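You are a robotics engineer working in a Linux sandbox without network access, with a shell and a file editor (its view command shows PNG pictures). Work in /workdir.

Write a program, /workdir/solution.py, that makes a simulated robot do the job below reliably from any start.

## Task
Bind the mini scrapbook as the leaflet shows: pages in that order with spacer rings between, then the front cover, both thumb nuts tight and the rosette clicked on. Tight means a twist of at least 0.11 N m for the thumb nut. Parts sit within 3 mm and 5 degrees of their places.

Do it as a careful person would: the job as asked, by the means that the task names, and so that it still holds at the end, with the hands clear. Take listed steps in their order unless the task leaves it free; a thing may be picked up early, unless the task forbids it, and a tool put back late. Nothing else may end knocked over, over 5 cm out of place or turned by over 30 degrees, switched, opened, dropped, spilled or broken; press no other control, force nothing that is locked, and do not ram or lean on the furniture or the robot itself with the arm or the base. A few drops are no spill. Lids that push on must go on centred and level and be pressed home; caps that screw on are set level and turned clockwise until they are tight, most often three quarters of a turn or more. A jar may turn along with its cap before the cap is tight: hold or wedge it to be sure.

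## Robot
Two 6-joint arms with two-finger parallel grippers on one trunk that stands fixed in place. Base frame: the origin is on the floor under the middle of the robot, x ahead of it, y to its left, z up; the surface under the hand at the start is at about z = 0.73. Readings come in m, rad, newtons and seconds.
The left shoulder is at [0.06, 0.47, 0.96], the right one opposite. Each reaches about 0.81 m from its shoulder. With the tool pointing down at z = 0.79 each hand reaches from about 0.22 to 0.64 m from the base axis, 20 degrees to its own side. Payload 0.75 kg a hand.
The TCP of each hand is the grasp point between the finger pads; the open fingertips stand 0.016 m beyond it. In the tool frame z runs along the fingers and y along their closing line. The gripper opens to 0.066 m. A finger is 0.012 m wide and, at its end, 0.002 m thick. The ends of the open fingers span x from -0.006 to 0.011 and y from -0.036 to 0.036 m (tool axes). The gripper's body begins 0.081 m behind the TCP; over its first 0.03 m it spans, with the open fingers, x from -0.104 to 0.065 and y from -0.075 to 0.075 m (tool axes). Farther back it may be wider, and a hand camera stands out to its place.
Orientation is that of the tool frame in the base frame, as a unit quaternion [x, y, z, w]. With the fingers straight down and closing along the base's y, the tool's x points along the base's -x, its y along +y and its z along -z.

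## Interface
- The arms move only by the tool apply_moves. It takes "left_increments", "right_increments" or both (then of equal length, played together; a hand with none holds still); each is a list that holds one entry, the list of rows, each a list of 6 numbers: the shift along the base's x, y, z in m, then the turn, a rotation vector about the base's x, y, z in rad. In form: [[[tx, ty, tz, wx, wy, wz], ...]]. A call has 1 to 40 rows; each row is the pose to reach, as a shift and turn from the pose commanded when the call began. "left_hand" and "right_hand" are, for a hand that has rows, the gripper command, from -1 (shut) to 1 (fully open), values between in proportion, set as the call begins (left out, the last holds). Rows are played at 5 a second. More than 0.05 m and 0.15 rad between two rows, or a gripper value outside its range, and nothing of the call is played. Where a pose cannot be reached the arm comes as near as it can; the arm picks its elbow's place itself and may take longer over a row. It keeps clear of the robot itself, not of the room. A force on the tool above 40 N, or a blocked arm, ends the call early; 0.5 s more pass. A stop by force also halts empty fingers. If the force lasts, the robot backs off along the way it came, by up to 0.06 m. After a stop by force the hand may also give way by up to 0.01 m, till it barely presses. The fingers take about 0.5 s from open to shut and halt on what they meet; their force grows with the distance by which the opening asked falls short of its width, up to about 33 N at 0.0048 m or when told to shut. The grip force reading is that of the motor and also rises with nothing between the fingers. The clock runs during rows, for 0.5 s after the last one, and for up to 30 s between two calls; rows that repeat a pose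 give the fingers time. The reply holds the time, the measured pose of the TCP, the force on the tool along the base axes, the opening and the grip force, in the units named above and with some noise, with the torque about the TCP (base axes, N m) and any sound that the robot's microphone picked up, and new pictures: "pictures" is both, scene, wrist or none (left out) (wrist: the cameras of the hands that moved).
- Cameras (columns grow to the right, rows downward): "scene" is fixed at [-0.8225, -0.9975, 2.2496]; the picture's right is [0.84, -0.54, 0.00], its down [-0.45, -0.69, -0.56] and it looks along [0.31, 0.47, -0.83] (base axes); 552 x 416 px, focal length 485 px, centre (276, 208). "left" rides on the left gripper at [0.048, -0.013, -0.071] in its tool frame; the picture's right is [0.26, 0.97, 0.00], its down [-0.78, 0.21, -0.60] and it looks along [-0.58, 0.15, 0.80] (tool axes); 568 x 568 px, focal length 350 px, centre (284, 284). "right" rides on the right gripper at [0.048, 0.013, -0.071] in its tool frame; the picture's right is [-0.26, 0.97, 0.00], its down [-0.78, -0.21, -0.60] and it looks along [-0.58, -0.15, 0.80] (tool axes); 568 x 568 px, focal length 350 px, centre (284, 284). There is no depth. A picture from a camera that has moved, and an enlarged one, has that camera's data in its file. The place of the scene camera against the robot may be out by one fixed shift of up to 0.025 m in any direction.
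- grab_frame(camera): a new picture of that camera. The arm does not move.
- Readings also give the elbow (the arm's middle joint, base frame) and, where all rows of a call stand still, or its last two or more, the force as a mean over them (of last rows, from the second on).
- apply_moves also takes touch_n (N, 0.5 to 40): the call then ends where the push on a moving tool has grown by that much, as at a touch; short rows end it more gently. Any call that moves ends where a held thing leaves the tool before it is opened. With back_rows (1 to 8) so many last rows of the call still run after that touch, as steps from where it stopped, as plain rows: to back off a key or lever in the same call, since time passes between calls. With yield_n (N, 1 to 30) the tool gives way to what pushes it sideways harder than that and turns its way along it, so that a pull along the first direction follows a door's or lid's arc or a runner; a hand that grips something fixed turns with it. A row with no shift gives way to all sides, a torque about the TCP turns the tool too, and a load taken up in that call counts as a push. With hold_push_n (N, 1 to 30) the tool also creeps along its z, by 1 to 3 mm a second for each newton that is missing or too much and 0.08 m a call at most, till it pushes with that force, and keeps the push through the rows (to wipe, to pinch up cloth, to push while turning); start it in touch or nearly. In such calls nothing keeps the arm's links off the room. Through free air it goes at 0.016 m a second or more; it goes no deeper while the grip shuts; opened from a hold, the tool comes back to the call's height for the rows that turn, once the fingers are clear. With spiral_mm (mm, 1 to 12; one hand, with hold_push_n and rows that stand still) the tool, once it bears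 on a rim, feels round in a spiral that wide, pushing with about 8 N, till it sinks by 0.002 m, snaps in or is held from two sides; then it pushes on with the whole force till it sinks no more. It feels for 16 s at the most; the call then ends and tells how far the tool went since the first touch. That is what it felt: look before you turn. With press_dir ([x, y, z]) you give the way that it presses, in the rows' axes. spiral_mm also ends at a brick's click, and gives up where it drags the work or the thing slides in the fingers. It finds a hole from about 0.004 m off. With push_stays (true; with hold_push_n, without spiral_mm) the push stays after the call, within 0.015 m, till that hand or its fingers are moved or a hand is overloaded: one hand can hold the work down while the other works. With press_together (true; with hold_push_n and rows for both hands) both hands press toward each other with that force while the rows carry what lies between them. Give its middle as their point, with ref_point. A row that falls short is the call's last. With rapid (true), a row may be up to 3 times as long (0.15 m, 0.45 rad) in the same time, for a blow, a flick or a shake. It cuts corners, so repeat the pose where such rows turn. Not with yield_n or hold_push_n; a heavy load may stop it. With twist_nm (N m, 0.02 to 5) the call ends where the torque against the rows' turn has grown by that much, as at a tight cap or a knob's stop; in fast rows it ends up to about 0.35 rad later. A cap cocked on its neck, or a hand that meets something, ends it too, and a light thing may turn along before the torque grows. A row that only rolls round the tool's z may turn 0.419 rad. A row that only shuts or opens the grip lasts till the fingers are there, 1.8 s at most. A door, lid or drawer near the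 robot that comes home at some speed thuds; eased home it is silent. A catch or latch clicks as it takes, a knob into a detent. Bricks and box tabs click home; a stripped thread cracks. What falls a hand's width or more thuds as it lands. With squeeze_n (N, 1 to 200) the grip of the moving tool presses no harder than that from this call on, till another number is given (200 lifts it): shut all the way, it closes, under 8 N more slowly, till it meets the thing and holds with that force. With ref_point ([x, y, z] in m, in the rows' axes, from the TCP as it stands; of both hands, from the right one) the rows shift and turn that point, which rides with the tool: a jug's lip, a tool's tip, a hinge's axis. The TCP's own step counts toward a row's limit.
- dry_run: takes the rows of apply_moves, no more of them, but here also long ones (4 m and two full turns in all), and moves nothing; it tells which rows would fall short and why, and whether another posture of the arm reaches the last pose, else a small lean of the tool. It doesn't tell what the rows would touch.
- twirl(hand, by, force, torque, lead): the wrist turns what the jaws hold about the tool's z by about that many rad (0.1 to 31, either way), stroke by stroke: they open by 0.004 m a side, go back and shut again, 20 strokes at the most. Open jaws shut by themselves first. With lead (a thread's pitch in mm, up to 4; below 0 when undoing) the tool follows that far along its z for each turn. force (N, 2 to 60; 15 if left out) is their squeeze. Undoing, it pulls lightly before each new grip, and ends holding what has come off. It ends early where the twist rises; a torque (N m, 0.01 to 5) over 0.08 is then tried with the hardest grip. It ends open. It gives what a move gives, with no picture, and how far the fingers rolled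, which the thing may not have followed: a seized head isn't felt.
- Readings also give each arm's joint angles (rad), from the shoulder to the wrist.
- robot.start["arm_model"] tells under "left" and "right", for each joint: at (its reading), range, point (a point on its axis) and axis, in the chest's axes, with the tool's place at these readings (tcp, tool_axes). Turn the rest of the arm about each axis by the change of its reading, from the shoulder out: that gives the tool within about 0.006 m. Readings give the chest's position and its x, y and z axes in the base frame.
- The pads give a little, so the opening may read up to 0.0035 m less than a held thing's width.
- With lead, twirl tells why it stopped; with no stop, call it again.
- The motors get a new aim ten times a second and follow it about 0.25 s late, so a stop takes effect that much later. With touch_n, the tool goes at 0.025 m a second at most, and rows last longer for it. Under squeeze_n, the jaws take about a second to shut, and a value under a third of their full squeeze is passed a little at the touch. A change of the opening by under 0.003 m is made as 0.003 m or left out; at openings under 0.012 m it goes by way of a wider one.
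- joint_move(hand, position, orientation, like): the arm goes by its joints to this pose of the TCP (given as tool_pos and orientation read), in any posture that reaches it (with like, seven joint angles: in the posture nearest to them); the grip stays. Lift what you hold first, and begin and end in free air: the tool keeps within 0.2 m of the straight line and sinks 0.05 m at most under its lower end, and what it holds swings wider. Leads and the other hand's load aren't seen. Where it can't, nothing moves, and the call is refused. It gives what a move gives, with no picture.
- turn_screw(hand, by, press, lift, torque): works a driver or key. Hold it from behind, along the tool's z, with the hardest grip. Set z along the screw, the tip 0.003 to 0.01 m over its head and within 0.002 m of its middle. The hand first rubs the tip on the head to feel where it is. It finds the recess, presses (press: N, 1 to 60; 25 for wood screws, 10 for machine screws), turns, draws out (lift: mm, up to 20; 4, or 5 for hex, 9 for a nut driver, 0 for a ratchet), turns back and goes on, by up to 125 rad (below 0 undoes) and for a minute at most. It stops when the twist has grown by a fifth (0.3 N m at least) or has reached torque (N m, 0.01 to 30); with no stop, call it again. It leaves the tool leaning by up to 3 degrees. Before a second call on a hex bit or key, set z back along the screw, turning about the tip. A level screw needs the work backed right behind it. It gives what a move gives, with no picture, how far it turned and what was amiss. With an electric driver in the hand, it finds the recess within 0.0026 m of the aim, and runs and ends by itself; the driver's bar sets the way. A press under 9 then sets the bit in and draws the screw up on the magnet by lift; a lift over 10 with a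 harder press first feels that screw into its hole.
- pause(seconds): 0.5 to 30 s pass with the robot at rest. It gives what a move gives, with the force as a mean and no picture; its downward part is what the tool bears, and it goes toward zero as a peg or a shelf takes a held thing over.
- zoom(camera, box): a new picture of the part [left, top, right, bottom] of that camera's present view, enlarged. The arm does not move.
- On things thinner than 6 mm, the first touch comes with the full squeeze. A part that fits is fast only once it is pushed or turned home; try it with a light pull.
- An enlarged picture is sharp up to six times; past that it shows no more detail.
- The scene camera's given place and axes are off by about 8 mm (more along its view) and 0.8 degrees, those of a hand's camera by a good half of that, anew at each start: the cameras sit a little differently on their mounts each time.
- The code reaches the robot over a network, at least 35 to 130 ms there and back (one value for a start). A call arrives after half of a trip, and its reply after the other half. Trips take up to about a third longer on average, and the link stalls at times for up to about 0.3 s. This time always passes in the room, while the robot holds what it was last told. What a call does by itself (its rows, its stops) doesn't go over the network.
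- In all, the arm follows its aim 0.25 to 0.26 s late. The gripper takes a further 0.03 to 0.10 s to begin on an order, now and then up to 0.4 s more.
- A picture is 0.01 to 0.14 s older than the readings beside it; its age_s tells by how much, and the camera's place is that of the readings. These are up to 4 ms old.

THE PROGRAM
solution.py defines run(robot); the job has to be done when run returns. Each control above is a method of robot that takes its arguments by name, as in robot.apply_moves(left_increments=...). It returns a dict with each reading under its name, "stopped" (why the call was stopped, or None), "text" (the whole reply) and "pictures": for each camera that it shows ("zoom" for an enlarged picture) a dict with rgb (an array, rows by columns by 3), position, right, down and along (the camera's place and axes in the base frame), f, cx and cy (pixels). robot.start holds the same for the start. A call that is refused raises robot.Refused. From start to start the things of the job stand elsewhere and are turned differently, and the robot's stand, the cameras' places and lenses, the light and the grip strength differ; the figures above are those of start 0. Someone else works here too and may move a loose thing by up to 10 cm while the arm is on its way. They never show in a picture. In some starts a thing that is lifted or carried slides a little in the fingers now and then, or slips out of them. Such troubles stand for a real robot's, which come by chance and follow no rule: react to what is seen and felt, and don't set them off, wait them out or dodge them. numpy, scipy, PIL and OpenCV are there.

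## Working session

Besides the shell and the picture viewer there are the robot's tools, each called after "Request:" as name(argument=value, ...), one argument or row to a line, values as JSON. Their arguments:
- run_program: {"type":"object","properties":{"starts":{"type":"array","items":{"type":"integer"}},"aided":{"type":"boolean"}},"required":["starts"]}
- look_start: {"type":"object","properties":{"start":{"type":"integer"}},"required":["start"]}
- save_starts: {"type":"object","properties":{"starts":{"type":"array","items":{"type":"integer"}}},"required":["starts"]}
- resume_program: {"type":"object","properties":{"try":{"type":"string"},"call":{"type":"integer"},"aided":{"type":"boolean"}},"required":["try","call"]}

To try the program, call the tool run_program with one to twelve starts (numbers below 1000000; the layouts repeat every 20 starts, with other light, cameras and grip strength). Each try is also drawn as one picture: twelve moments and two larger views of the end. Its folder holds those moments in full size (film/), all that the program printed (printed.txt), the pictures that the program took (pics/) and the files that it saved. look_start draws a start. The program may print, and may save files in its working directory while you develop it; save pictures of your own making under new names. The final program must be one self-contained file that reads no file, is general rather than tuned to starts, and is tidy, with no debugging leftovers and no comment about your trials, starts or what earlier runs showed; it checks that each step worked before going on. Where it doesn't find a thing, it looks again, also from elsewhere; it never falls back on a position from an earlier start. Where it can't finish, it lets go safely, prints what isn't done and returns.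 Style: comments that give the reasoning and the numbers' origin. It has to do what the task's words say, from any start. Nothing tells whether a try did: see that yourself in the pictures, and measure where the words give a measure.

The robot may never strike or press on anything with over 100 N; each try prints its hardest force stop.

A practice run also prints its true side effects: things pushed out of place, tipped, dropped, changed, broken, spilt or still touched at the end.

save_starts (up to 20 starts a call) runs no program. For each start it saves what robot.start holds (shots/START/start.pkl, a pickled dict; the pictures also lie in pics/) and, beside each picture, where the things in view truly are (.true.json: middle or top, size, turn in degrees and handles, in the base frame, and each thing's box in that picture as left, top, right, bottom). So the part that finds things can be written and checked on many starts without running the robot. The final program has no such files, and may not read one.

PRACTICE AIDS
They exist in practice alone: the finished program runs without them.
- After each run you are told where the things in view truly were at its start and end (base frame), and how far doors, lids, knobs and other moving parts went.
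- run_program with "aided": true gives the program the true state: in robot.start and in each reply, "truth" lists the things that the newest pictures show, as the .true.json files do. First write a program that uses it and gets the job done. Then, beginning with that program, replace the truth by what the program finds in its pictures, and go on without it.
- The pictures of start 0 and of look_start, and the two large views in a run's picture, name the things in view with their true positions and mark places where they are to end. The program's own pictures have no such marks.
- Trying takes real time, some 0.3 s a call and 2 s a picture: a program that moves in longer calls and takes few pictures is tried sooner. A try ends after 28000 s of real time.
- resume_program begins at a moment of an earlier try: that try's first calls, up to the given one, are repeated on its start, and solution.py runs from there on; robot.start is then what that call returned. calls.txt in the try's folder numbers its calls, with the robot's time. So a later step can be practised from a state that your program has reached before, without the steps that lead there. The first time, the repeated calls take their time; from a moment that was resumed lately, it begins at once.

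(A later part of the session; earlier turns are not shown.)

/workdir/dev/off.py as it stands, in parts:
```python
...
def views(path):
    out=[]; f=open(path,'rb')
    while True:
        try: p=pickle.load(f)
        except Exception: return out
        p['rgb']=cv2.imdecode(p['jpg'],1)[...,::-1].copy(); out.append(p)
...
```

Request:
run_program(
  starts=[0,1,2,3,6,9,10,11,12,15,18,19],
  aided=true,
)

```text
start 0: the program ran to its end; ended at 129 s after 105 calls; force stops 0; side effects: none; picture: runs/031_start0/film.png
truly, at the start (base frame, m): photo page middle [0.433, -0.22, 0.759], turned -90.0 degrees; spacer ring middle [0.333, 0.3, 0.757], turned -90.0 degrees; spacer ring middle [0.333, -0.34, 0.757], turned -90.0 degrees; photo page middle [0.533, 0.17, 0.759], turned -90.0 degrees; spacer ring middle [0.383, 0.3, 0.757], turned -90.0 degrees; spacer ring middle [0.383, -0.34, 0.757], turned -90.0 degrees; photo page middle [0.333, -0.22, 0.759], turned -90.0 degrees; spacer ring middle [0.433, -0.34, 0.757], turned -90.0 degrees; photo page middle [0.333, 0.17, 0.759], turned -90.0 degrees; spacer ring middle [0.483, -0.34, 0.757], turned -90.0 degrees; photo page middle [0.533, -0.22, 0.759], turned -90.0 degrees; spacer ring middle [0.533, -0.34, 0.757], turned -90.0 degrees; front cover middle [0.433, 0.17, 0.758], turned -90.0 degrees; thumb nut middle [0.358, 0.045, 0.753], turned 90.0 degrees; thumb nut middle [0.34, -0.013, 0.753], turned 114.0 degrees; snap rosette middle [0.358, -0.082, 0.757], turned 90.0 degrees
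truly, at the end (base frame, m): photo page middle [0.478, -0.025, 0.755], turned -91.0 degrees; spacer ring middle [0.333, -0.34, 0.757], turned -90.0 degrees; photo page middle [0.533, 0.171, 0.759], turned -90.0 degrees; spacer ring middle [0.383, -0.34, 0.757], turned -90.0 degrees; photo page middle [0.333, -0.219, 0.759], turned -90.0 degrees; spacer ring middle [0.433, -0.34, 0.757], turned -90.0 degrees; photo page middle [0.333, 0.171, 0.759], turned -90.0 degrees; spacer ring middle [0.483, -0.34, 0.757], turned -90.0 degrees; photo page middle [0.533, -0.219, 0.759], turned -90.0 degrees; spacer ring middle [0.533, -0.34, 0.757], turned -90.0 degrees; front cover middle [0.433, 0.17, 0.758], turned -90.0 degrees; snap rosette middle [0.358, -0.082, 0.757], turned 90.0 degrees; binding board middle [0.433, -0.02, 0.744], turned -90.0 degrees; back cover middle [0.478, -0.025, 0.778], turned -90.0 degrees; pink baby t-shirt middle [0.66, -0.566, 0.752], its own corners (two of the hem, then the upper outer ends) [[0.707, -0.593, 0.732], [0.647, -0.623, 0.732], [0.612, -0.595, 0.731], [0.738, -0.499, 0.731]], the middle of its top edge [0.631, -0.573, 0.76], 28% lying open
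[-0.  0.  0.]

start 1: the program ran to its end; ended at 127 s after 102 calls; force stops 0; side effects: none; picture: runs/031_start1/film.png
truly, at the start (base frame, m): photo page middle [0.383, -0.27, 0.759], turned -90.0 degrees; spacer ring middle [0.283, -0.39, 0.757], turned -90.0 degrees; photo page middle [0.483, 0.12, 0.759], turned -90.0 degrees; spacer ring middle [0.333, -0.39, 0.757], turned -90.0 degrees; photo page middle [0.283, -0.27, 0.759], turned -90.0 degrees; spacer ring middle [0.383, 0.25, 0.757], turned -90.0 degrees; spacer ring middle [0.383, -0.39, 0.757], turned -90.0 degrees; photo page middle [0.283, 0.12, 0.759], turned -90.0 degrees; spacer ring middle [0.433, 0.25, 0.757], turned -90.0 degrees; spacer ring middle [0.433, -0.39, 0.757], turned -90.0 degrees; photo page middle [0.483, -0.27, 0.759], turned -90.0 degrees; spacer ring middle [0.483, -0.39, 0.757], turned -90.0 degrees; front cover middle [0.383, 0.12, 0.758], turned -90.0 degrees; thumb nut middle [0.308, -0.005, 0.753], turned 90.0 degrees; snap rosette middle [0.29, -0.14, 0.757], turned -81.0 degrees; back cover middle [0.428, -0.075, 0.778], turned -90.0 degrees
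truly, at the end (base frame, m): photo page middle [0.428, -0.075, 0.755], turned -91.0 degrees; spacer ring middle [0.283, -0.39, 0.757], turned -90.0 degrees; photo page middle [0.483, 0.12, 0.759], turned -90.0 degrees; spacer ring middle [0.333, -0.39, 0.757], turned -90.0 degrees; photo page middle [0.283, -0.27, 0.759], turned -90.0 degrees; spacer ring middle [0.383, -0.39, 0.757], turned -90.0 degrees; photo page middle [0.283, 0.12, 0.759], turned -90.0 degrees; spacer ring middle [0.433, -0.39, 0.757], turned -90.0 degrees; photo page middle [0.483, -0.27, 0.759], turned -90.0 degrees; spacer ring middle [0.483, -0.39, 0.757], turned -90.0 degrees; front cover middle [0.383, 0.12, 0.758], turned -90.0 degrees; snap rosette middle [0.29, -0.14, 0.757], turned -81.0 degrees; binding board middle [0.383, -0.07, 0.744], turned -90.0 degrees; back cover middle [0.428, -0.075, 0.778], turned -91.0 degrees; pink baby t-shirt middle [0.61, -0.616, 0.752], its own corners (two of the hem, then the upper outer ends) [[0.657, -0.643, 0.732], [0.597, -0.673, 0.732], [0.562, -0.645, 0.731], [0.688, -0.549, 0.731]], the middle of its top edge [0.581, -0.623, 0.76], 28% lying open; mini scrapbook leaflet middle [0.672, -0.135, 0.863], turned -84.0 degrees
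[ 0. -0.  0.]

start 2: the program ran to its end; ended at 133 s after 105 calls; force stops 0; side effects: none; picture: runs/031_start2/film.png
truly, at the start (base frame, m): photo page middle [0.383, -0.219, 0.759], turned -90.0 degrees; spacer ring middle [0.283, 0.3, 0.757], turned -90.0 degrees; spacer ring middle [0.283, -0.34, 0.757], turned -90.0 degrees; photo page middle [0.483, 0.171, 0.759], turned -90.0 degrees; spacer ring middle [0.333, 0.3, 0.757], turned -90.0 degrees; spacer ring middle [0.333, -0.34, 0.757], turned -90.0 degrees; photo page middle [0.283, -0.219, 0.759], turned -90.0 degrees; spacer ring middle [0.383, 0.3, 0.757], turned -90.0 degrees; spacer ring middle [0.383, -0.34, 0.757], turned -90.0 degrees; photo page middle [0.283, 0.171, 0.759], turned -90.0 degrees; spacer ring middle [0.433, -0.34, 0.757], turned -90.0 degrees; photo page middle [0.483, -0.219, 0.759], turned -90.0 degrees; spacer ring middle [0.483, -0.34, 0.757], turned -90.0 degrees; front cover middle [0.383, 0.17, 0.758], turned -90.0 degrees; thumb nut middle [0.308, 0.045, 0.753], turned 90.0 degrees; thumb nut middle [0.292, -0.011, 0.753], turned 71.0 degrees
truly, at the end (base frame, m): photo page middle [0.428, -0.024, 0.755], turned -90.0 degrees; spacer ring middle [0.283, -0.34, 0.757], turned -90.0 degrees; photo page middle [0.483, 0.171, 0.759], turned -90.0 degrees; spacer ring middle [0.333, -0.34, 0.757], turned -90.0 degrees; photo page middle [0.283, -0.219, 0.759], turned -90.0 degrees; spacer ring middle [0.383, -0.34, 0.757], turned -90.0 degrees; spacer ring middle [0.433, -0.34, 0.757], turned -90.0 degrees; photo page middle [0.483, -0.219, 0.759], turned -90.0 degrees; spacer ring middle [0.483, -0.34, 0.757], turned -90.0 degrees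; front cover middle [0.383, 0.17, 0.758], turned -90.0 degrees; pink baby t-shirt middle [0.61, -0.566, 0.752], its own corners (two of the hem, then the upper outer ends) [[0.657, -0.593, 0.732], [0.597, -0.623, 0.732], [0.562, -0.595, 0.731], [0.689, -0.499, 0.731]], the middle of its top edge [0.581, -0.573, 0.76], 28% lying open; binding board middle [0.383, -0.02, 0.744], turned -90.0 degrees; back cover middle [0.428, -0.025, 0.778], turned -90.0 degrees
[0. 0. 0.]

start 3: the program ran to its end; ended at 105 s after 80 calls; force stops 0; side effects: none; picture: runs/031_start3/film.png
truly, at the start (base frame, m): photo page middle [0.383, -0.22, 0.759], turned -90.0 degrees; spacer ring middle [0.283, 0.3, 0.757], turned -90.0 degrees; photo page middle [0.483, 0.17, 0.759], turned -90.0 degrees; spacer ring middle [0.333, 0.3, 0.757], turned -90.0 degrees; spacer ring middle [0.333, -0.34, 0.757], turned -90.0 degrees; photo page middle [0.283, -0.22, 0.759], turned -90.0 degrees; spacer ring middle [0.383, 0.3, 0.757], turned -90.0 degrees; spacer ring middle [0.383, -0.34, 0.757], turned -90.0 degrees; photo page middle [0.283, 0.17, 0.759], turned -90.0 degrees; spacer ring middle [0.433, 0.3, 0.757], turned -90.0 degrees; spacer ring middle [0.433, -0.34, 0.757], turned -90.0 degrees; photo page middle [0.483, -0.22, 0.759], turned -90.0 degrees; spacer ring middle [0.483, -0.34, 0.757], turned -90.0 degrees; front cover middle [0.383, 0.17, 0.758], turned -90.0 degrees; thumb nut middle [0.308, 0.045, 0.753], turned 90.0 degrees; thumb nut middle [0.308, -0.015, 0.753], turned 90.0 degrees
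truly, at the end (base frame, m): photo page middle [0.428, -0.025, 0.755], turned -91.0 degrees; spacer ring middle [0.283, -0.34, 0.757], turned -90.0 degrees; photo page middle [0.483, 0.171, 0.759], turned -90.0 degrees; spacer ring middle [0.333, -0.34, 0.757], turned -90.0 degrees; photo page middle [0.283, -0.219, 0.759], turned -90.0 degrees; spacer ring middle [0.383, -0.34, 0.757], turned -90.0 degrees; photo page middle [0.283, 0.171, 0.759], turned -90.0 degrees; spacer ring middle [0.433, -0.34, 0.757], turned -90.0 degrees; photo page middle [0.483, -0.219, 0.759], turned -90.0 degrees; spacer ring middle [0.483, -0.34, 0.757], turned -90.0 degrees; front cover middle [0.383, 0.17, 0.758], turned -90.0 degrees; snap rosette middle [0.308, -0.082, 0.757], turned 90.0 degrees; pink baby t-shirt middle [0.61, -0.566, 0.752], its own corners (two of the hem, then the upper outer ends) [[0.657, -0.593, 0.732], [0.597, -0.623, 0.732], [0.562, -0.595, 0.731], [0.688, -0.499, 0.731]], the middle of its top edge [0.581, -0.573, 0.76], 28% lying open; binding board middle [0.383, -0.02, 0.744], turned -90.0 degrees; back cover middle [0.428, -0.025, 0.778], turned -90.0 degrees
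[-0.  0.  0.]

start 6: the program ran to its end; ended at 136 s after 118 calls; force stops 0; side effects: none; picture: runs/031_start6/film.png
truly, at the start (base frame, m): photo page middle [0.483, -0.27, 0.759], turned -90.0 degrees; spacer ring middle [0.383, 0.25, 0.757], turned -90.0 degrees; spacer ring middle [0.383, -0.39, 0.757], turned -90.0 degrees; photo page middle [0.583, 0.12, 0.759], turned -90.0 degrees; spacer ring middle [0.433, -0.39, 0.757], turned -90.0 degrees; photo page middle [0.383, -0.27, 0.759], turned -90.0 degrees; spacer ring middle [0.483, -0.39, 0.757], turned -90.0 degrees; photo page middle [0.383, 0.12, 0.759], turned -90.0 degrees; spacer ring middle [0.533, 0.25, 0.757], turned -90.0 degrees; spacer ring middle [0.533, -0.39, 0.757], turned -90.0 degrees; photo page middle [0.583, -0.27, 0.759], turned -90.0 degrees; spacer ring middle [0.583, 0.25, 0.757], turned -90.0 degrees; spacer ring middle [0.583, -0.39, 0.757], turned -90.0 degrees; front cover middle [0.483, 0.12, 0.758], turned -90.0 degrees; thumb nut middle [0.391, 0.008, 0.753], turned 1.0 degrees; thumb nut middle [0.408, -0.065, 0.753], turned 90.0 degrees
truly, at the end (base frame, m): photo page middle [0.528, -0.075, 0.755], turned -89.0 degrees; spacer ring middle [0.383, -0.39, 0.757], turned -90.0 degrees; photo page middle [0.583, 0.121, 0.759], turned -90.0 degrees; spacer ring middle [0.433, -0.39, 0.757], turned -90.0 degrees; photo page middle [0.383, -0.269, 0.759], turned -90.0 degrees; spacer ring middle [0.483, -0.39, 0.757], turned -90.0 degrees; photo page middle [0.383, 0.121, 0.759], turned -90.0 degrees; spacer ring middle [0.533, -0.39, 0.757], turned -90.0 degrees; photo page middle [0.583, -0.269, 0.759], turned -90.0 degrees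; spacer ring middle [0.583, -0.39, 0.757], turned -90.0 degrees; front cover middle [0.483, 0.12, 0.758], turned -90.0 degrees; snap rosette middle [0.408, -0.132, 0.757], turned 90.0 degrees; binding board middle [0.483, -0.07, 0.744], turned -90.0 degrees; back cover middle [0.528, -0.075, 0.778], turned -89.0 degrees
[0. 0. 0.]

start 9: the program ran to its end; ended at 139 s after 117 calls; force stops 0; side effects: none; picture: runs/031_start9/film.png
truly, at the start (base frame, m): photo page middle [0.483, -0.269, 0.759], turned -90.0 degrees; spacer ring middle [0.383, 0.25, 0.757], turned -90.0 degrees; spacer ring middle [0.383, -0.39, 0.757], turned -90.0 degrees; photo page middle [0.583, 0.121, 0.759], turned -90.0 degrees; spacer ring middle [0.433, 0.25, 0.757], turned -90.0 degrees; spacer ring middle [0.433, -0.39, 0.757], turned -90.0 degrees; photo page middle [0.383, -0.269, 0.759], turned -90.0 degrees; spacer ring middle [0.483, -0.39, 0.757], turned -90.0 degrees; photo page middle [0.383, 0.121, 0.759], turned -90.0 degrees; spacer ring middle [0.533, 0.25, 0.757], turned -90.0 degrees; spacer ring middle [0.533, -0.39, 0.757], turned -90.0 degrees; photo page middle [0.583, -0.269, 0.759], turned -90.0 degrees; spacer ring middle [0.583, 0.25, 0.757], turned -90.0 degrees; spacer ring middle [0.583, -0.39, 0.757], turned -90.0 degrees; front cover middle [0.483, 0.12, 0.758], turned -90.0 degrees; thumb nut middle [0.408, -0.005, 0.753], turned 90.0 degrees
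truly, at the end (base frame, m): photo page middle [0.528, -0.074, 0.755], turned -90.0 degrees; spacer ring middle [0.383, -0.39, 0.757], turned -90.0 degrees; photo page middle [0.583, 0.121, 0.759], turned -90.0 degrees; spacer ring middle [0.433, -0.39, 0.757], turned -90.0 degrees; photo page middle [0.383, -0.269, 0.759], turned -90.0 degrees; spacer ring middle [0.483, -0.39, 0.757], turned -90.0 degrees; photo page middle [0.383, 0.121, 0.759], turned -90.0 degrees; spacer ring middle [0.533, -0.39, 0.757], turned -90.0 degrees; photo page middle [0.583, -0.269, 0.759], turned -90.0 degrees; spacer ring middle [0.583, -0.39, 0.757], turned -90.0 degrees; front cover middle [0.483, 0.12, 0.758], turned -90.0 degrees; binding board middle [0.483, -0.07, 0.744], turned -90.0 degrees; back cover middle [0.528, -0.075, 0.778], turned -90.0 degrees
[0. 0. 0.]

start 10: the program ran to its end; ended at 114 s after 91 calls; force stops 0; side effects: none; picture: runs/031_start10/film.png
truly, at the start (base frame, m): photo page middle [0.433, -0.269, 0.759], turned -90.0 degrees; spacer ring middle [0.333, 0.25, 0.757], turned -90.0 degrees; spacer ring middle [0.333, -0.39, 0.757], turned -90.0 degrees; photo page middle [0.533, 0.121, 0.759], turned -90.0 degrees; spacer ring middle [0.383, 0.25, 0.757], turned -90.0 degrees; spacer ring middle [0.383, -0.39, 0.757], turned -90.0 degrees; photo page middle [0.333, -0.269, 0.759], turned -90.0 degrees; spacer ring middle [0.433, 0.25, 0.757], turned -90.0 degrees; spacer ring middle [0.433, -0.39, 0.757], turned -90.0 degrees; photo page middle [0.333, 0.121, 0.759], turned -90.0 degrees; spacer ring middle [0.483, -0.39, 0.757], turned -90.0 degrees; photo page middle [0.533, -0.269, 0.759], turned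 -90.0 degrees; spacer ring middle [0.533, -0.39, 0.757], turned -90.0 degrees; front cover middle [0.433, 0.12, 0.758], turned -90.0 degrees; thumb nut middle [0.358, -0.005, 0.753], turned 90.0 degrees; thumb nut middle [0.358, -0.065, 0.753], turned 90.0 degrees
truly, at the end (base frame, m): photo page middle [0.478, -0.075, 0.755], turned -90.0 degrees; spacer ring middle [0.333, -0.39, 0.757], turned -90.0 degrees; photo page middle [0.533, 0.121, 0.759], turned -90.0 degrees; spacer ring middle [0.383, -0.39, 0.757], turned -90.0 degrees; photo page middle [0.333, -0.269, 0.759], turned -90.0 degrees; spacer ring middle [0.433, -0.39, 0.757], turned -90.0 degrees; photo page middle [0.333, 0.121, 0.759], turned -90.0 degrees; spacer ring middle [0.483, -0.39, 0.757], turned -90.0 degrees; photo page middle [0.533, -0.269, 0.759], turned -90.0 degrees; spacer ring middle [0.533, -0.39, 0.757], turned -90.0 degrees; front cover middle [0.433, 0.12, 0.758], turned -90.0 degrees; binding board middle [0.433, -0.07, 0.744], turned -90.0 degrees; back cover middle [0.478, -0.075, 0.778], turned -90.0 degrees; pink baby t-shirt middle [0.66, -0.616, 0.752], its own corners (two of the hem, then the upper outer ends) [[0.707, -0.643, 0.732], [0.647, -0.673, 0.732], [0.612, -0.645, 0.731], [0.739, -0.549, 0.731]], the middle of its top edge [0.631, -0.623, 0.76], 28% lying open
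[ 0. -0.  0.]

start 11: the program ran to its end; ended at 183 s after 158 calls; force stops 0; side effects: none; picture: runs/031_start11/film.png
truly, at the start (base frame, m): photo page middle [0.383, -0.269, 0.759], turned -90.0 degrees; spacer ring middle [0.283, 0.25, 0.757], turned -90.0 degrees; spacer ring middle [0.283, -0.39, 0.757], turned -90.0 degrees; photo page middle [0.483, 0.121, 0.759], turned -90.0 degrees; spacer ring middle [0.333, 0.25, 0.757], turned -90.0 degrees; spacer ring middle [0.333, -0.39, 0.757], turned -90.0 degrees; photo page middle [0.283, -0.269, 0.759], turned -90.0 degrees; spacer ring middle [0.383, 0.25, 0.757], turned -90.0 degrees; spacer ring middle [0.383, -0.39, 0.757], turned -90.0 degrees; photo page middle [0.283, 0.121, 0.759], turned -90.0 degrees; spacer ring middle [0.433, 0.25, 0.757], turned -90.0 degrees; spacer ring middle [0.433, -0.39, 0.757], turned -90.0 degrees; photo page middle [0.483, -0.269, 0.759], turned -90.0 degrees; spacer ring middle [0.483, 0.25, 0.757], turned -90.0 degrees; spacer ring middle [0.483, -0.39, 0.757], turned -90.0 degrees; front cover middle [0.383, 0.12, 0.758], turned -90.0 degrees
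truly, at the end (base frame, m): photo page middle [0.428, -0.075, 0.755], turned -90.0 degrees; spacer ring middle [0.283, -0.39, 0.757], turned -90.0 degrees; photo page middle [0.483, 0.121, 0.759], turned -90.0 degrees; spacer ring middle [0.333, -0.39, 0.757], turned -90.0 degrees; photo page middle [0.283, -0.269, 0.759], turned -90.0 degrees; spacer ring middle [0.383, -0.39, 0.757], turned -90.0 degrees; photo page middle [0.283, 0.121, 0.759], turned -90.0 degrees; spacer ring middle [0.433, -0.39, 0.757], turned -90.0 degrees; photo page middle [0.483, -0.269, 0.759], turned -90.0 degrees; spacer ring middle [0.483, -0.39, 0.757], turned -90.0 degrees; front cover middle [0.383, 0.12, 0.758], turned -90.0 degrees; binding board middle [0.383, -0.07, 0.744], turned -90.0 degrees; back cover middle [0.428, -0.075, 0.778], turned -90.0 degrees; pink baby t-shirt middle [0.61, -0.616, 0.752], its own corners (two of the hem, then the upper outer ends) [[0.657, -0.643, 0.732], [0.597, -0.673, 0.732], [0.562, -0.645, 0.731], [0.689, -0.549, 0.731]], the middle of its top edge [0.581, -0.623, 0.76], 28% lying open
[ 0. -0.  0.]
                    ~^^^^^^^^^^^^^
  File "solution.py", line 1563, in stack
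    raise Unfinished(f"the {part.name} would not go on the posts")
sol.Unfinished: the pink page would not go on the posts

start 12: the program ran to its end; ended at 123 s after 106 calls; force stops 0; side effects: none; picture: runs/031_start12/film.png
truly, at the start (base frame, m): photo page middle [0.383, -0.22, 0.759], turned -90.0 degrees; spacer ring middle [0.283, 0.3, 0.757], turned -90.0 degrees; photo page middle [0.483, 0.17, 0.759], turned -90.0 degrees; spacer ring middle [0.333, 0.3, 0.757], turned -90.0 degrees; spacer ring middle [0.333, -0.34, 0.757], turned -90.0 degrees; photo page middle [0.283, -0.22, 0.759], turned -90.0 degrees; spacer ring middle [0.383, 0.3, 0.757], turned -90.0 degrees; spacer ring middle [0.383, -0.34, 0.757], turned -90.0 degrees; photo page middle [0.283, 0.17, 0.759], turned -90.0 degrees; spacer ring middle [0.433, -0.34, 0.757], turned -90.0 degrees; photo page middle [0.483, -0.22, 0.759], turned -90.0 degrees; spacer ring middle [0.483, -0.34, 0.757], turned -90.0 degrees; front cover middle [0.383, 0.17, 0.758], turned -90.0 degrees; thumb nut middle [0.308, 0.045, 0.753], turned 90.0 degrees; thumb nut middle [0.308, -0.015, 0.753], turned 90.0 degrees; snap rosette middle [0.308, -0.082, 0.757], turned 90.0 degrees
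truly, at the end (base frame, m): photo page middle [0.428, -0.025, 0.755], turned -91.0 degrees; spacer ring middle [0.283, -0.34, 0.757], turned -90.0 degrees; photo page middle [0.483, 0.17, 0.759], turned -90.0 degrees; spacer ring middle [0.333, -0.34, 0.757], turned -90.0 degrees; photo page middle [0.283, -0.22, 0.759], turned -90.0 degrees; spacer ring middle [0.383, -0.34, 0.757], turned -90.0 degrees; photo page middle [0.283, 0.17, 0.759], turned -90.0 degrees; spacer ring middle [0.433, -0.34, 0.757], turned -90.0 degrees; photo page middle [0.483, -0.22, 0.759], turned -90.0 degrees; spacer ring middle [0.483, -0.34, 0.757], turned -90.0 degrees; front cover middle [0.383, 0.17, 0.758], turned -90.0 degrees; binding board middle [0.383, -0.02, 0.744], turned -90.0 degrees; back cover middle [0.428, -0.025, 0.778], turned -91.0 degrees; pink baby t-shirt middle [0.61, -0.566, 0.752], its own corners (two of the hem, then the upper outer ends) [[0.657, -0.593, 0.732], [0.597, -0.623, 0.732], [0.562, -0.595, 0.731], [0.688, -0.499, 0.731]], the middle of its top edge [0.581, -0.573, 0.76], 28% lying open
[ 0. -0.  0.]

start 15: the program ran to its end; ended at 132 s after 110 calls; force stops 0; side effects: none; picture: runs/031_start15/film.png
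truly, at the start (base frame, m): photo page middle [0.483, -0.219, 0.759], turned -90.0 degrees; spacer ring middle [0.383, 0.3, 0.757], turned -90.0 degrees; spacer ring middle [0.383, -0.34, 0.757], turned -90.0 degrees; photo page middle [0.583, 0.171, 0.759], turned -90.0 degrees; spacer ring middle [0.433, 0.3, 0.757], turned -90.0 degrees; spacer ring middle [0.433, -0.34, 0.757], turned -90.0 degrees; photo page middle [0.383, -0.219, 0.759], turned -90.0 degrees; spacer ring middle [0.483, -0.34, 0.757], turned -90.0 degrees; photo page middle [0.383, 0.171, 0.759], turned -90.0 degrees; spacer ring middle [0.533, -0.34, 0.757], turned -90.0 degrees; photo page middle [0.583, -0.219, 0.759], turned -90.0 degrees; spacer ring middle [0.583, -0.34, 0.757], turned -90.0 degrees; front cover middle [0.483, 0.17, 0.758], turned -90.0 degrees; thumb nut middle [0.408, 0.045, 0.753], turned 90.0 degrees; thumb nut middle [0.408, -0.015, 0.753], turned 90.0 degrees; snap rosette middle [0.392, -0.086, 0.757], turned -152.0 degrees
truly, at the end (base frame, m): photo page middle [0.528, -0.024, 0.755], turned -90.0 degrees; spacer ring middle [0.383, -0.34, 0.757], turned -90.0 degrees; photo page middle [0.583, 0.171, 0.759], turned -90.0 degrees; spacer ring middle [0.433, -0.34, 0.757], turned -90.0 degrees; photo page middle [0.383, -0.219, 0.759], turned -90.0 degrees; spacer ring middle [0.483, -0.34, 0.757], turned -90.0 degrees; photo page middle [0.383, 0.171, 0.759], turned -90.0 degrees; spacer ring middle [0.533, 0.3, 0.757], turned -90.0 degrees; spacer ring middle [0.533, -0.34, 0.757], turned -90.0 degrees; photo page middle [0.583, -0.219, 0.759], turned -90.0 degrees; spacer ring middle [0.583, 0.3, 0.757], turned -90.0 degrees; spacer ring middle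 [0.583, -0.34, 0.757], turned -90.0 degrees; front cover middle [0.483, 0.17, 0.758], turned -90.0 degrees; binding board middle [0.483, -0.02, 0.744], turned -90.0 degrees; back cover middle [0.528, -0.025, 0.778], turned -90.0 degrees
[-0.  0.  0.]

start 18: the program ran to its end; ended at 129 s after 104 calls; force stops 0; side effects: none; picture: runs/031_start18/film.png
truly, at the start (base frame, m): photo page middle [0.433, -0.17, 0.759], turned -90.0 degrees; spacer ring middle [0.333, 0.35, 0.757], turned -90.0 degrees; spacer ring middle [0.333, -0.29, 0.757], turned -90.0 degrees; photo page middle [0.533, 0.22, 0.759], turned -90.0 degrees; spacer ring middle [0.383, 0.35, 0.757], turned -90.0 degrees; spacer ring middle [0.383, -0.29, 0.757], turned -90.0 degrees; photo page middle [0.333, -0.17, 0.759], turned -90.0 degrees; spacer ring middle [0.433, -0.29, 0.757], turned -90.0 degrees; photo page middle [0.333, 0.22, 0.759], turned -90.0 degrees; spacer ring middle [0.483, -0.29, 0.757], turned -90.0 degrees; photo page middle [0.533, -0.17, 0.759], turned -90.0 degrees; spacer ring middle [0.533, 0.35, 0.757], turned -90.0 degrees; spacer ring middle [0.533, -0.29, 0.757], turned -90.0 degrees; front cover middle [0.433, 0.22, 0.758], turned -90.0 degrees; thumb nut middle [0.358, 0.095, 0.753], turned 90.0 degrees; thumb nut middle [0.358, 0.035, 0.753], turned 90.0 degrees
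truly, at the end (base frame, m): photo page middle [0.478, 0.025, 0.755], turned -91.0 degrees; spacer ring middle [0.333, -0.29, 0.757], turned -90.0 degrees; photo page middle [0.533, 0.22, 0.759], turned -90.0 degrees; spacer ring middle [0.383, -0.29, 0.757], turned -90.0 degrees; photo page middle [0.333, -0.17, 0.759], turned -90.0 degrees; spacer ring middle [0.433, 0.35, 0.757], turned -90.0 degrees; spacer ring middle [0.433, -0.29, 0.757], turned -90.0 degrees; photo page middle [0.333, 0.22, 0.759], turned -90.0 degrees; spacer ring middle [0.483, 0.35, 0.757], turned -90.0 degrees; spacer ring middle [0.483, -0.29, 0.757], turned -90.0 degrees; photo page middle [0.533, -0.17, 0.759], turned -90.0 degrees; spacer ring middle [0.533, 0.35, 0.757], turned -90.0 degrees; spacer ring middle [0.533, -0.29, 0.757], turned -90.0 degrees; front cover middle [0.433, 0.22, 0.758], turned -90.0 degrees; pink baby t-shirt middle [0.66, -0.516, 0.752], its own corners (two of the hem, then the upper outer ends) [[0.707, -0.543, 0.732], [0.647, -0.573, 0.732], [0.612, -0.545, 0.731], [0.738, -0.449, 0.731]], the middle of its top edge [0.631, -0.523, 0.76], 28% lying open; binding board middle [0.433, 0.03, 0.744], turned -90.0 degrees
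[ 0. -0.  0.]

start 19: the program ran to its end; ended at 136 s after 121 calls; force stops 0; side effects: none; picture: runs/031_start19/film.png
truly, at the start (base frame, m): photo page middle [0.383, -0.27, 0.759], turned -90.0 degrees; spacer ring middle [0.283, 0.25, 0.757], turned -90.0 degrees; photo page middle [0.483, 0.12, 0.759], turned -90.0 degrees; spacer ring middle [0.333, 0.25, 0.757], turned -90.0 degrees; spacer ring middle [0.333, -0.39, 0.757], turned -90.0 degrees; photo page middle [0.283, -0.27, 0.759], turned -90.0 degrees; spacer ring middle [0.383, 0.25, 0.757], turned -90.0 degrees; spacer ring middle [0.383, -0.39, 0.757], turned -90.0 degrees; photo page middle [0.283, 0.12, 0.759], turned -90.0 degrees; spacer ring middle [0.433, 0.25, 0.757], turned -90.0 degrees; spacer ring middle [0.433, -0.39, 0.757], turned -90.0 degrees; photo page middle [0.483, -0.27, 0.759], turned -90.0 degrees; spacer ring middle [0.483, -0.39, 0.757], turned -90.0 degrees; front cover middle [0.383, 0.12, 0.758], turned -90.0 degrees; thumb nut middle [0.308, -0.005, 0.753], turned 90.0 degrees; thumb nut middle [0.316, -0.06, 0.753], turned -22.0 degrees
truly, at the end (base frame, m): photo page middle [0.428, -0.075, 0.755], turned -91.0 degrees; spacer ring middle [0.283, -0.39, 0.757], turned -90.0 degrees; photo page middle [0.483, 0.121, 0.759], turned -90.0 degrees; spacer ring middle [0.333, -0.39, 0.757], turned -90.0 degrees; photo page middle [0.283, -0.269, 0.759], turned -90.0 degrees; spacer ring middle [0.383, -0.39, 0.757], turned -90.0 degrees; photo page middle [0.283, 0.121, 0.759], turned -90.0 degrees; spacer ring middle [0.433, -0.39, 0.757], turned -90.0 degrees; photo page middle [0.483, -0.269, 0.759], turned -90.0 degrees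; spacer ring middle [0.483, -0.39, 0.757], turned -90.0 degrees; front cover middle [0.383, 0.12, 0.758], turned -90.0 degrees; binding board middle [0.383, -0.07, 0.744], turned -90.0 degrees; back cover middle [0.428, -0.075, 0.778], turned -91.0 degrees; pink baby t-shirt middle [0.61, -0.616, 0.752], its own corners (two of the hem, then the upper outer ends) [[0.657, -0.643, 0.732], [0.597, -0.673, 0.732], [0.562, -0.645, 0.731], [0.688, -0.549, 0.731]], the middle of its top edge [0.581, -0.623, 0.76], 28% lying open; mini scrapbook leaflet middle [0.716, -0.136, 0.863], turned -106.0 degrees
[-0.  0.  0.]
```

```bash
cd /workdir; for s in runs/031_start*; do echo "$s $(grep BIAS $s/log.txt | cut -c8-60) | $(grep -B3 '< seated' $s/log.txt | grep -E 'see pink|< seated' | awk '/see/{sub(/.*page /,""); printf "%s ", $0} /seated/{printf "%s; ", $NF}')"; done; awk '/> seated/{f=1} f' runs/031_start11/log.txt | grep -v PIC | head -60 | cut -c1-130
```

```text
runs/031_start0 BIAS [-2.  0.  0.] /workdir/runs/031_start0 | 0.92 [-0.9  0.1  2.9] 5.1 False; 0.93 [-1.2 -0.  -0.9] 0.1 True; 
runs/031_start1 BIAS [ 0. -3.  0.] /workdir/runs/031_start1 | 0.93 [-0.4 -0.8  2.5] 5.9 False; 0.94 [ 0.1 -0.2 -0.4] 0.2 True; 
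runs/031_start10 BIAS [ 0. -3.  0.] /workdir/runs/031_start10 | 0.95 [-0.6 -1.4 -0.6] 0.2 True; 
runs/031_start11 BIAS [ 0. -3.  0.] /workdir/runs/031_start11 | 0.93 [-0.9 -1.2  2.6] 6.0 False; 0.95 [-0.1 -0.2  2.8] 6.0 False; 0.95 [-0.4 -0.4  2.9] 6.0 False; 0.93 [-0.3 -1.1  3.2] 6.2 False; 0.88 [-0.8  0.1  2.9] 5.7 False; 
runs/031_start12 BIAS [ 0. -3.  0.] /workdir/runs/031_start12 | 0.94 [-0.9 -0.7  2.5] 6.0 False; 0.95 [ 0.5  0.1 -0.4] 0.3 True; 
runs/031_start15 BIAS [-2.  0.  0.] /workdir/runs/031_start15 | 0.90 [-0.9  0.7  2.4] 5.9 False; 0.94 [ 0.4  1.5 -1. ] 0.3 True; 
runs/031_start18 BIAS [ 0. -3.  0.] /workdir/runs/031_start18 | 0.90 [-0.7 -1.5  2.1] 6.1 False; 0.91 [ 1.   0.6 -0.5] 0.2 True; 
runs/031_start19 BIAS [-2.  0.  0.] /workdir/runs/031_start19 | 0.92 [-1.  -0.2  3. ] 6.0 False; 0.95 [ 0.3 -1.1 -0. ] 0.2 True; 
runs/031_start2 BIAS [2. 0. 0.] /workdir/runs/031_start2 | 0.95 [2.5 0.3 2.7] 5.8 False; 0.93 [-0.1 -0.1 -0.5] 0.1 True; 
runs/031_start3 BIAS [-2.  0.  0.] /workdir/runs/031_start3 | 0.95 [ 0.2  0.2 -0.5] 0.1 True; 
runs/031_start6 BIAS [2. 0. 0.] /workdir/runs/031_start6 | 0.96 [2.  0.1 2.4] 5.8 False; 0.95 [-0.  -0.6 -0.7] 0.1 True; 
runs/031_start9 BIAS [0. 3. 0.] /workdir/runs/031_start9 | 0.95 [-0.1  2.1  2.9] 2.6 False; 0.94 [-0.2  1.1  2.7] 2.5 False; 0.89 [ 0.1  0.7 -0.2] 0.3 True; 
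  98.7 > seated right pink page
 101.8 TRUTH page(428,-76,758|-90|6)
 101.8    r see pink page 0.93 [-0.9 -1.2  2.6] 6.0
 101.8    r see back cover 0.69 [-0.5 -0.6 -0.1] 0.0
 101.8 < seated False
 101.8 > nudge right pink page 
 101.8 > regrip right pink page   
 104.0    r desc [ 2.5  1.1 37.3] 0.2 [3.5 2.9 4.5] w 65.9 lead -4.1 []
 104.9    r desc [ 0.1  0.  33.2] -0.1 [2.7 3.  3.5] w 65.9 lead -4.1 []
 106.1    r desc [-0.   0.1 26.4] -0.1 [2.4 2.9 3.8] w 65.9 lead -2.9 []
 107.2    r desc [-0.4 -0.3 17.7] -0.1 [3.1 3.9 3.5] w 65.9 lead -3.6 []
 108.4    r desc [-0.5 -0.2  9.9] -0.1 [3.7 3.2 4.3] w 65.9 lead -3.4 []
 109.3    r desc [-0.7 -0.3  2.7] -0.1 [2.9 1.7 3.6] w 65.9 lead -3.7 []
 110.1    r desc [-0.9 -0.2  1.1] -0.1 [3.4 3.6 3.5] w 65.9 lead -3.3 []
 110.8    r desc [-1.3 -1.  -1.6] -0.1 [-2.9 -3.6  2.8] w 65.9 lead -5.8 []
 112.4   width 54.0 -> 57.6 force 8.8
 113.2 > release right
 115.0   width 66.0 -> 65.9 force 0.0
 115.0 > seated right pink page
 117.9 TRUTH page(428,-75,758|-89|6) cover(428,-75,778|-89|0)
 117.9    r see pink page 0.95 [-0.1 -0.2  2.8] 6.0
 117.9    r see back cover 0.82 [-0.5 -0.3 -0.1] 0.0
 117.9 < seated False
 117.9 > nudge right pink page 
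 117.9 > regrip right pink page   
 120.1    r desc [ 1.4  0.3 36.8] 0.0 [1.  0.3 3.9] w 65.9 lead -4.3 []
 121.1    r desc [-0.3 -0.3 32. ] -0.0 [0.2 0.9 4.1] w 65.9 lead -5.1 []
 122.2    r desc [ 0.1  0.5 25.3] -0.0 [1.4 0.7 3.4] w 65.9 lead -3.8 []
 123.4    r desc [ 0.2  0.8 17.8] -0.2 [3.3 3.3 3.2] w 65.9 lead -3.3 []
 124.5    r desc [0.2 0.9 9.3] -0.2 [3.3 2.5 4.5] w 65.9 lead -3.8 []
 125.7    r desc [0.2 0.6 3.2] -0.0 [2.7 3.7 3.9] w 65.9 lead -3.4 []
 126.4    r desc [-0.   0.6  0.7] -0.0 [3.1 3.5 4.6] w 65.9 lead -3.7 []
 127.2    r desc [-0.2  0.4  0.3] -0.0 [2.6 3.6 3.4] w 65.9 lead -3.8 []
 128.5   width 54.0 -> 57.2 force 9.1
 129.3 > release right
 131.1   width 66.0 -> 65.9 force 0.1
 131.1 > seated right pink page
 134.0    r see pink page 0.95 [-0.4 -0.4  2.9] 6.0
 134.0    r see back cover 0.80 [-3.   1.1 -0.1] 0.0
 134.0 < seated False
 134.0 > nudge right pink page 
 134.0 > regrip right pink page   
 136.2    r desc [ 2.1  0.2 36.8] -0.1 [3.  2.8 3.5] w 65.9 lead -4.4 []
 137.1    r desc [ 0.1 -0.5 31.9] -0.2 [-4.2 -4.6  2.4] w 65.9 lead -5.3 []
 138.3    r desc [-0.5 -0.4 25.7] -0.1 [ 0.9 -0.5  3.4] w 65.9 lead -3.6 []
 139.4    r desc [-0.3 -0.  17.5] -0.1 [1.8 0.7 3.2] w 65.9 lead -3.8 []
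 140.6    r desc [ 0.1  0.4 10.3] -0.1 [3.5 4.  2.5] w 65.9 lead -2.9 []
 141.5    r desc [-0.6  0.1  2.4] -0.2 [1.  1.3 3.8] w 65.9 lead -3.7 []
 142.3    r desc [-0.2  0.4  0.2] -0.2 [1.6 2.3 2.8] w 65.9 lead -4.1 []
 143.8   width 54.0 -> 57.2 force 7.7
 144.6 > release right
 146.1   width 66.0 -> 65.9 force 0.0
 146.1 > seated right pink page
 149.0 TRUTH page(425,-74,759|-91|6)
 149.0    r see pink page 0.93 [-0.3 -1.1  3.2] 6.2
 149.0    r see back cover 0.81 [-0.3 -0.1 -0.1] 0.0
 149.0 < seated False
 149.0 > nudge right pink page 
 149.0 > regrip right pink page   
 151.0    r desc [ 1.3  1.6 37.4] 0.2 [2.6 2.9 2.8] w 65.9 lead -3.8 []
```

```bash
cd /workdir && awk '/> seated/{f=1} f' runs/031_start11/log.txt | grep -E 'PIC|TRUTH' | tr '\n' ' '; cat > dev/views.py <<'E'
import pickle,sys,cv2,numpy as np
def load(run):
    out=[]
    with open(f'/workdir/runs/{run}/views.pkl','rb') as f:
        while True:
            try: out.append(pickle.load(f))
            except EOFError: break
    return out
if __name__=='__main__':
    V=load(sys.argv[1]); cols=int(sys.argv[2]); size=int(sys.argv[3])
    ims=[]
    for i in sys.argv[4:]:
        im=cv2.resize(cv2.imdecode(V[int(i)]['jpg'],1),(size,size),interpolation=cv2.INTER_CUBIC if size>568 else cv2.INTER_AREA)[::-1,::-1].copy()
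        cv2.putText(im,'%s %s t%.0f'%(i,V[int(i)]['side'][0],V[int(i)]['t']),(4,16),0,.5,(0,0,255),1); ims.append(im)
    while len(ims)%cols: ims.append(ims[0]*0)
    cv2.imwrite('/workdir/pics/a.png',np.vstack([np.hstack(ims[i:i+cols]) for i in range(0,len(ims),cols)]))
E
python3 dev/views.py 031_start11 2 800 -4 -3
```

```text
 101.8 TRUTH page(428,-76,758|-90|6)  101.8 PIC 24  117.9 TRUTH page(428,-75,758|-89|6) cover(428,-75,778|-89|0)  117.9 PIC 25  134.0 PIC 26  149.0 TRUTH page(425,-74,759|-91|6)  149.0 PIC 27  163.9 TRUTH page(428,-74,758|-91|6)  163.9 PIC 28 
```

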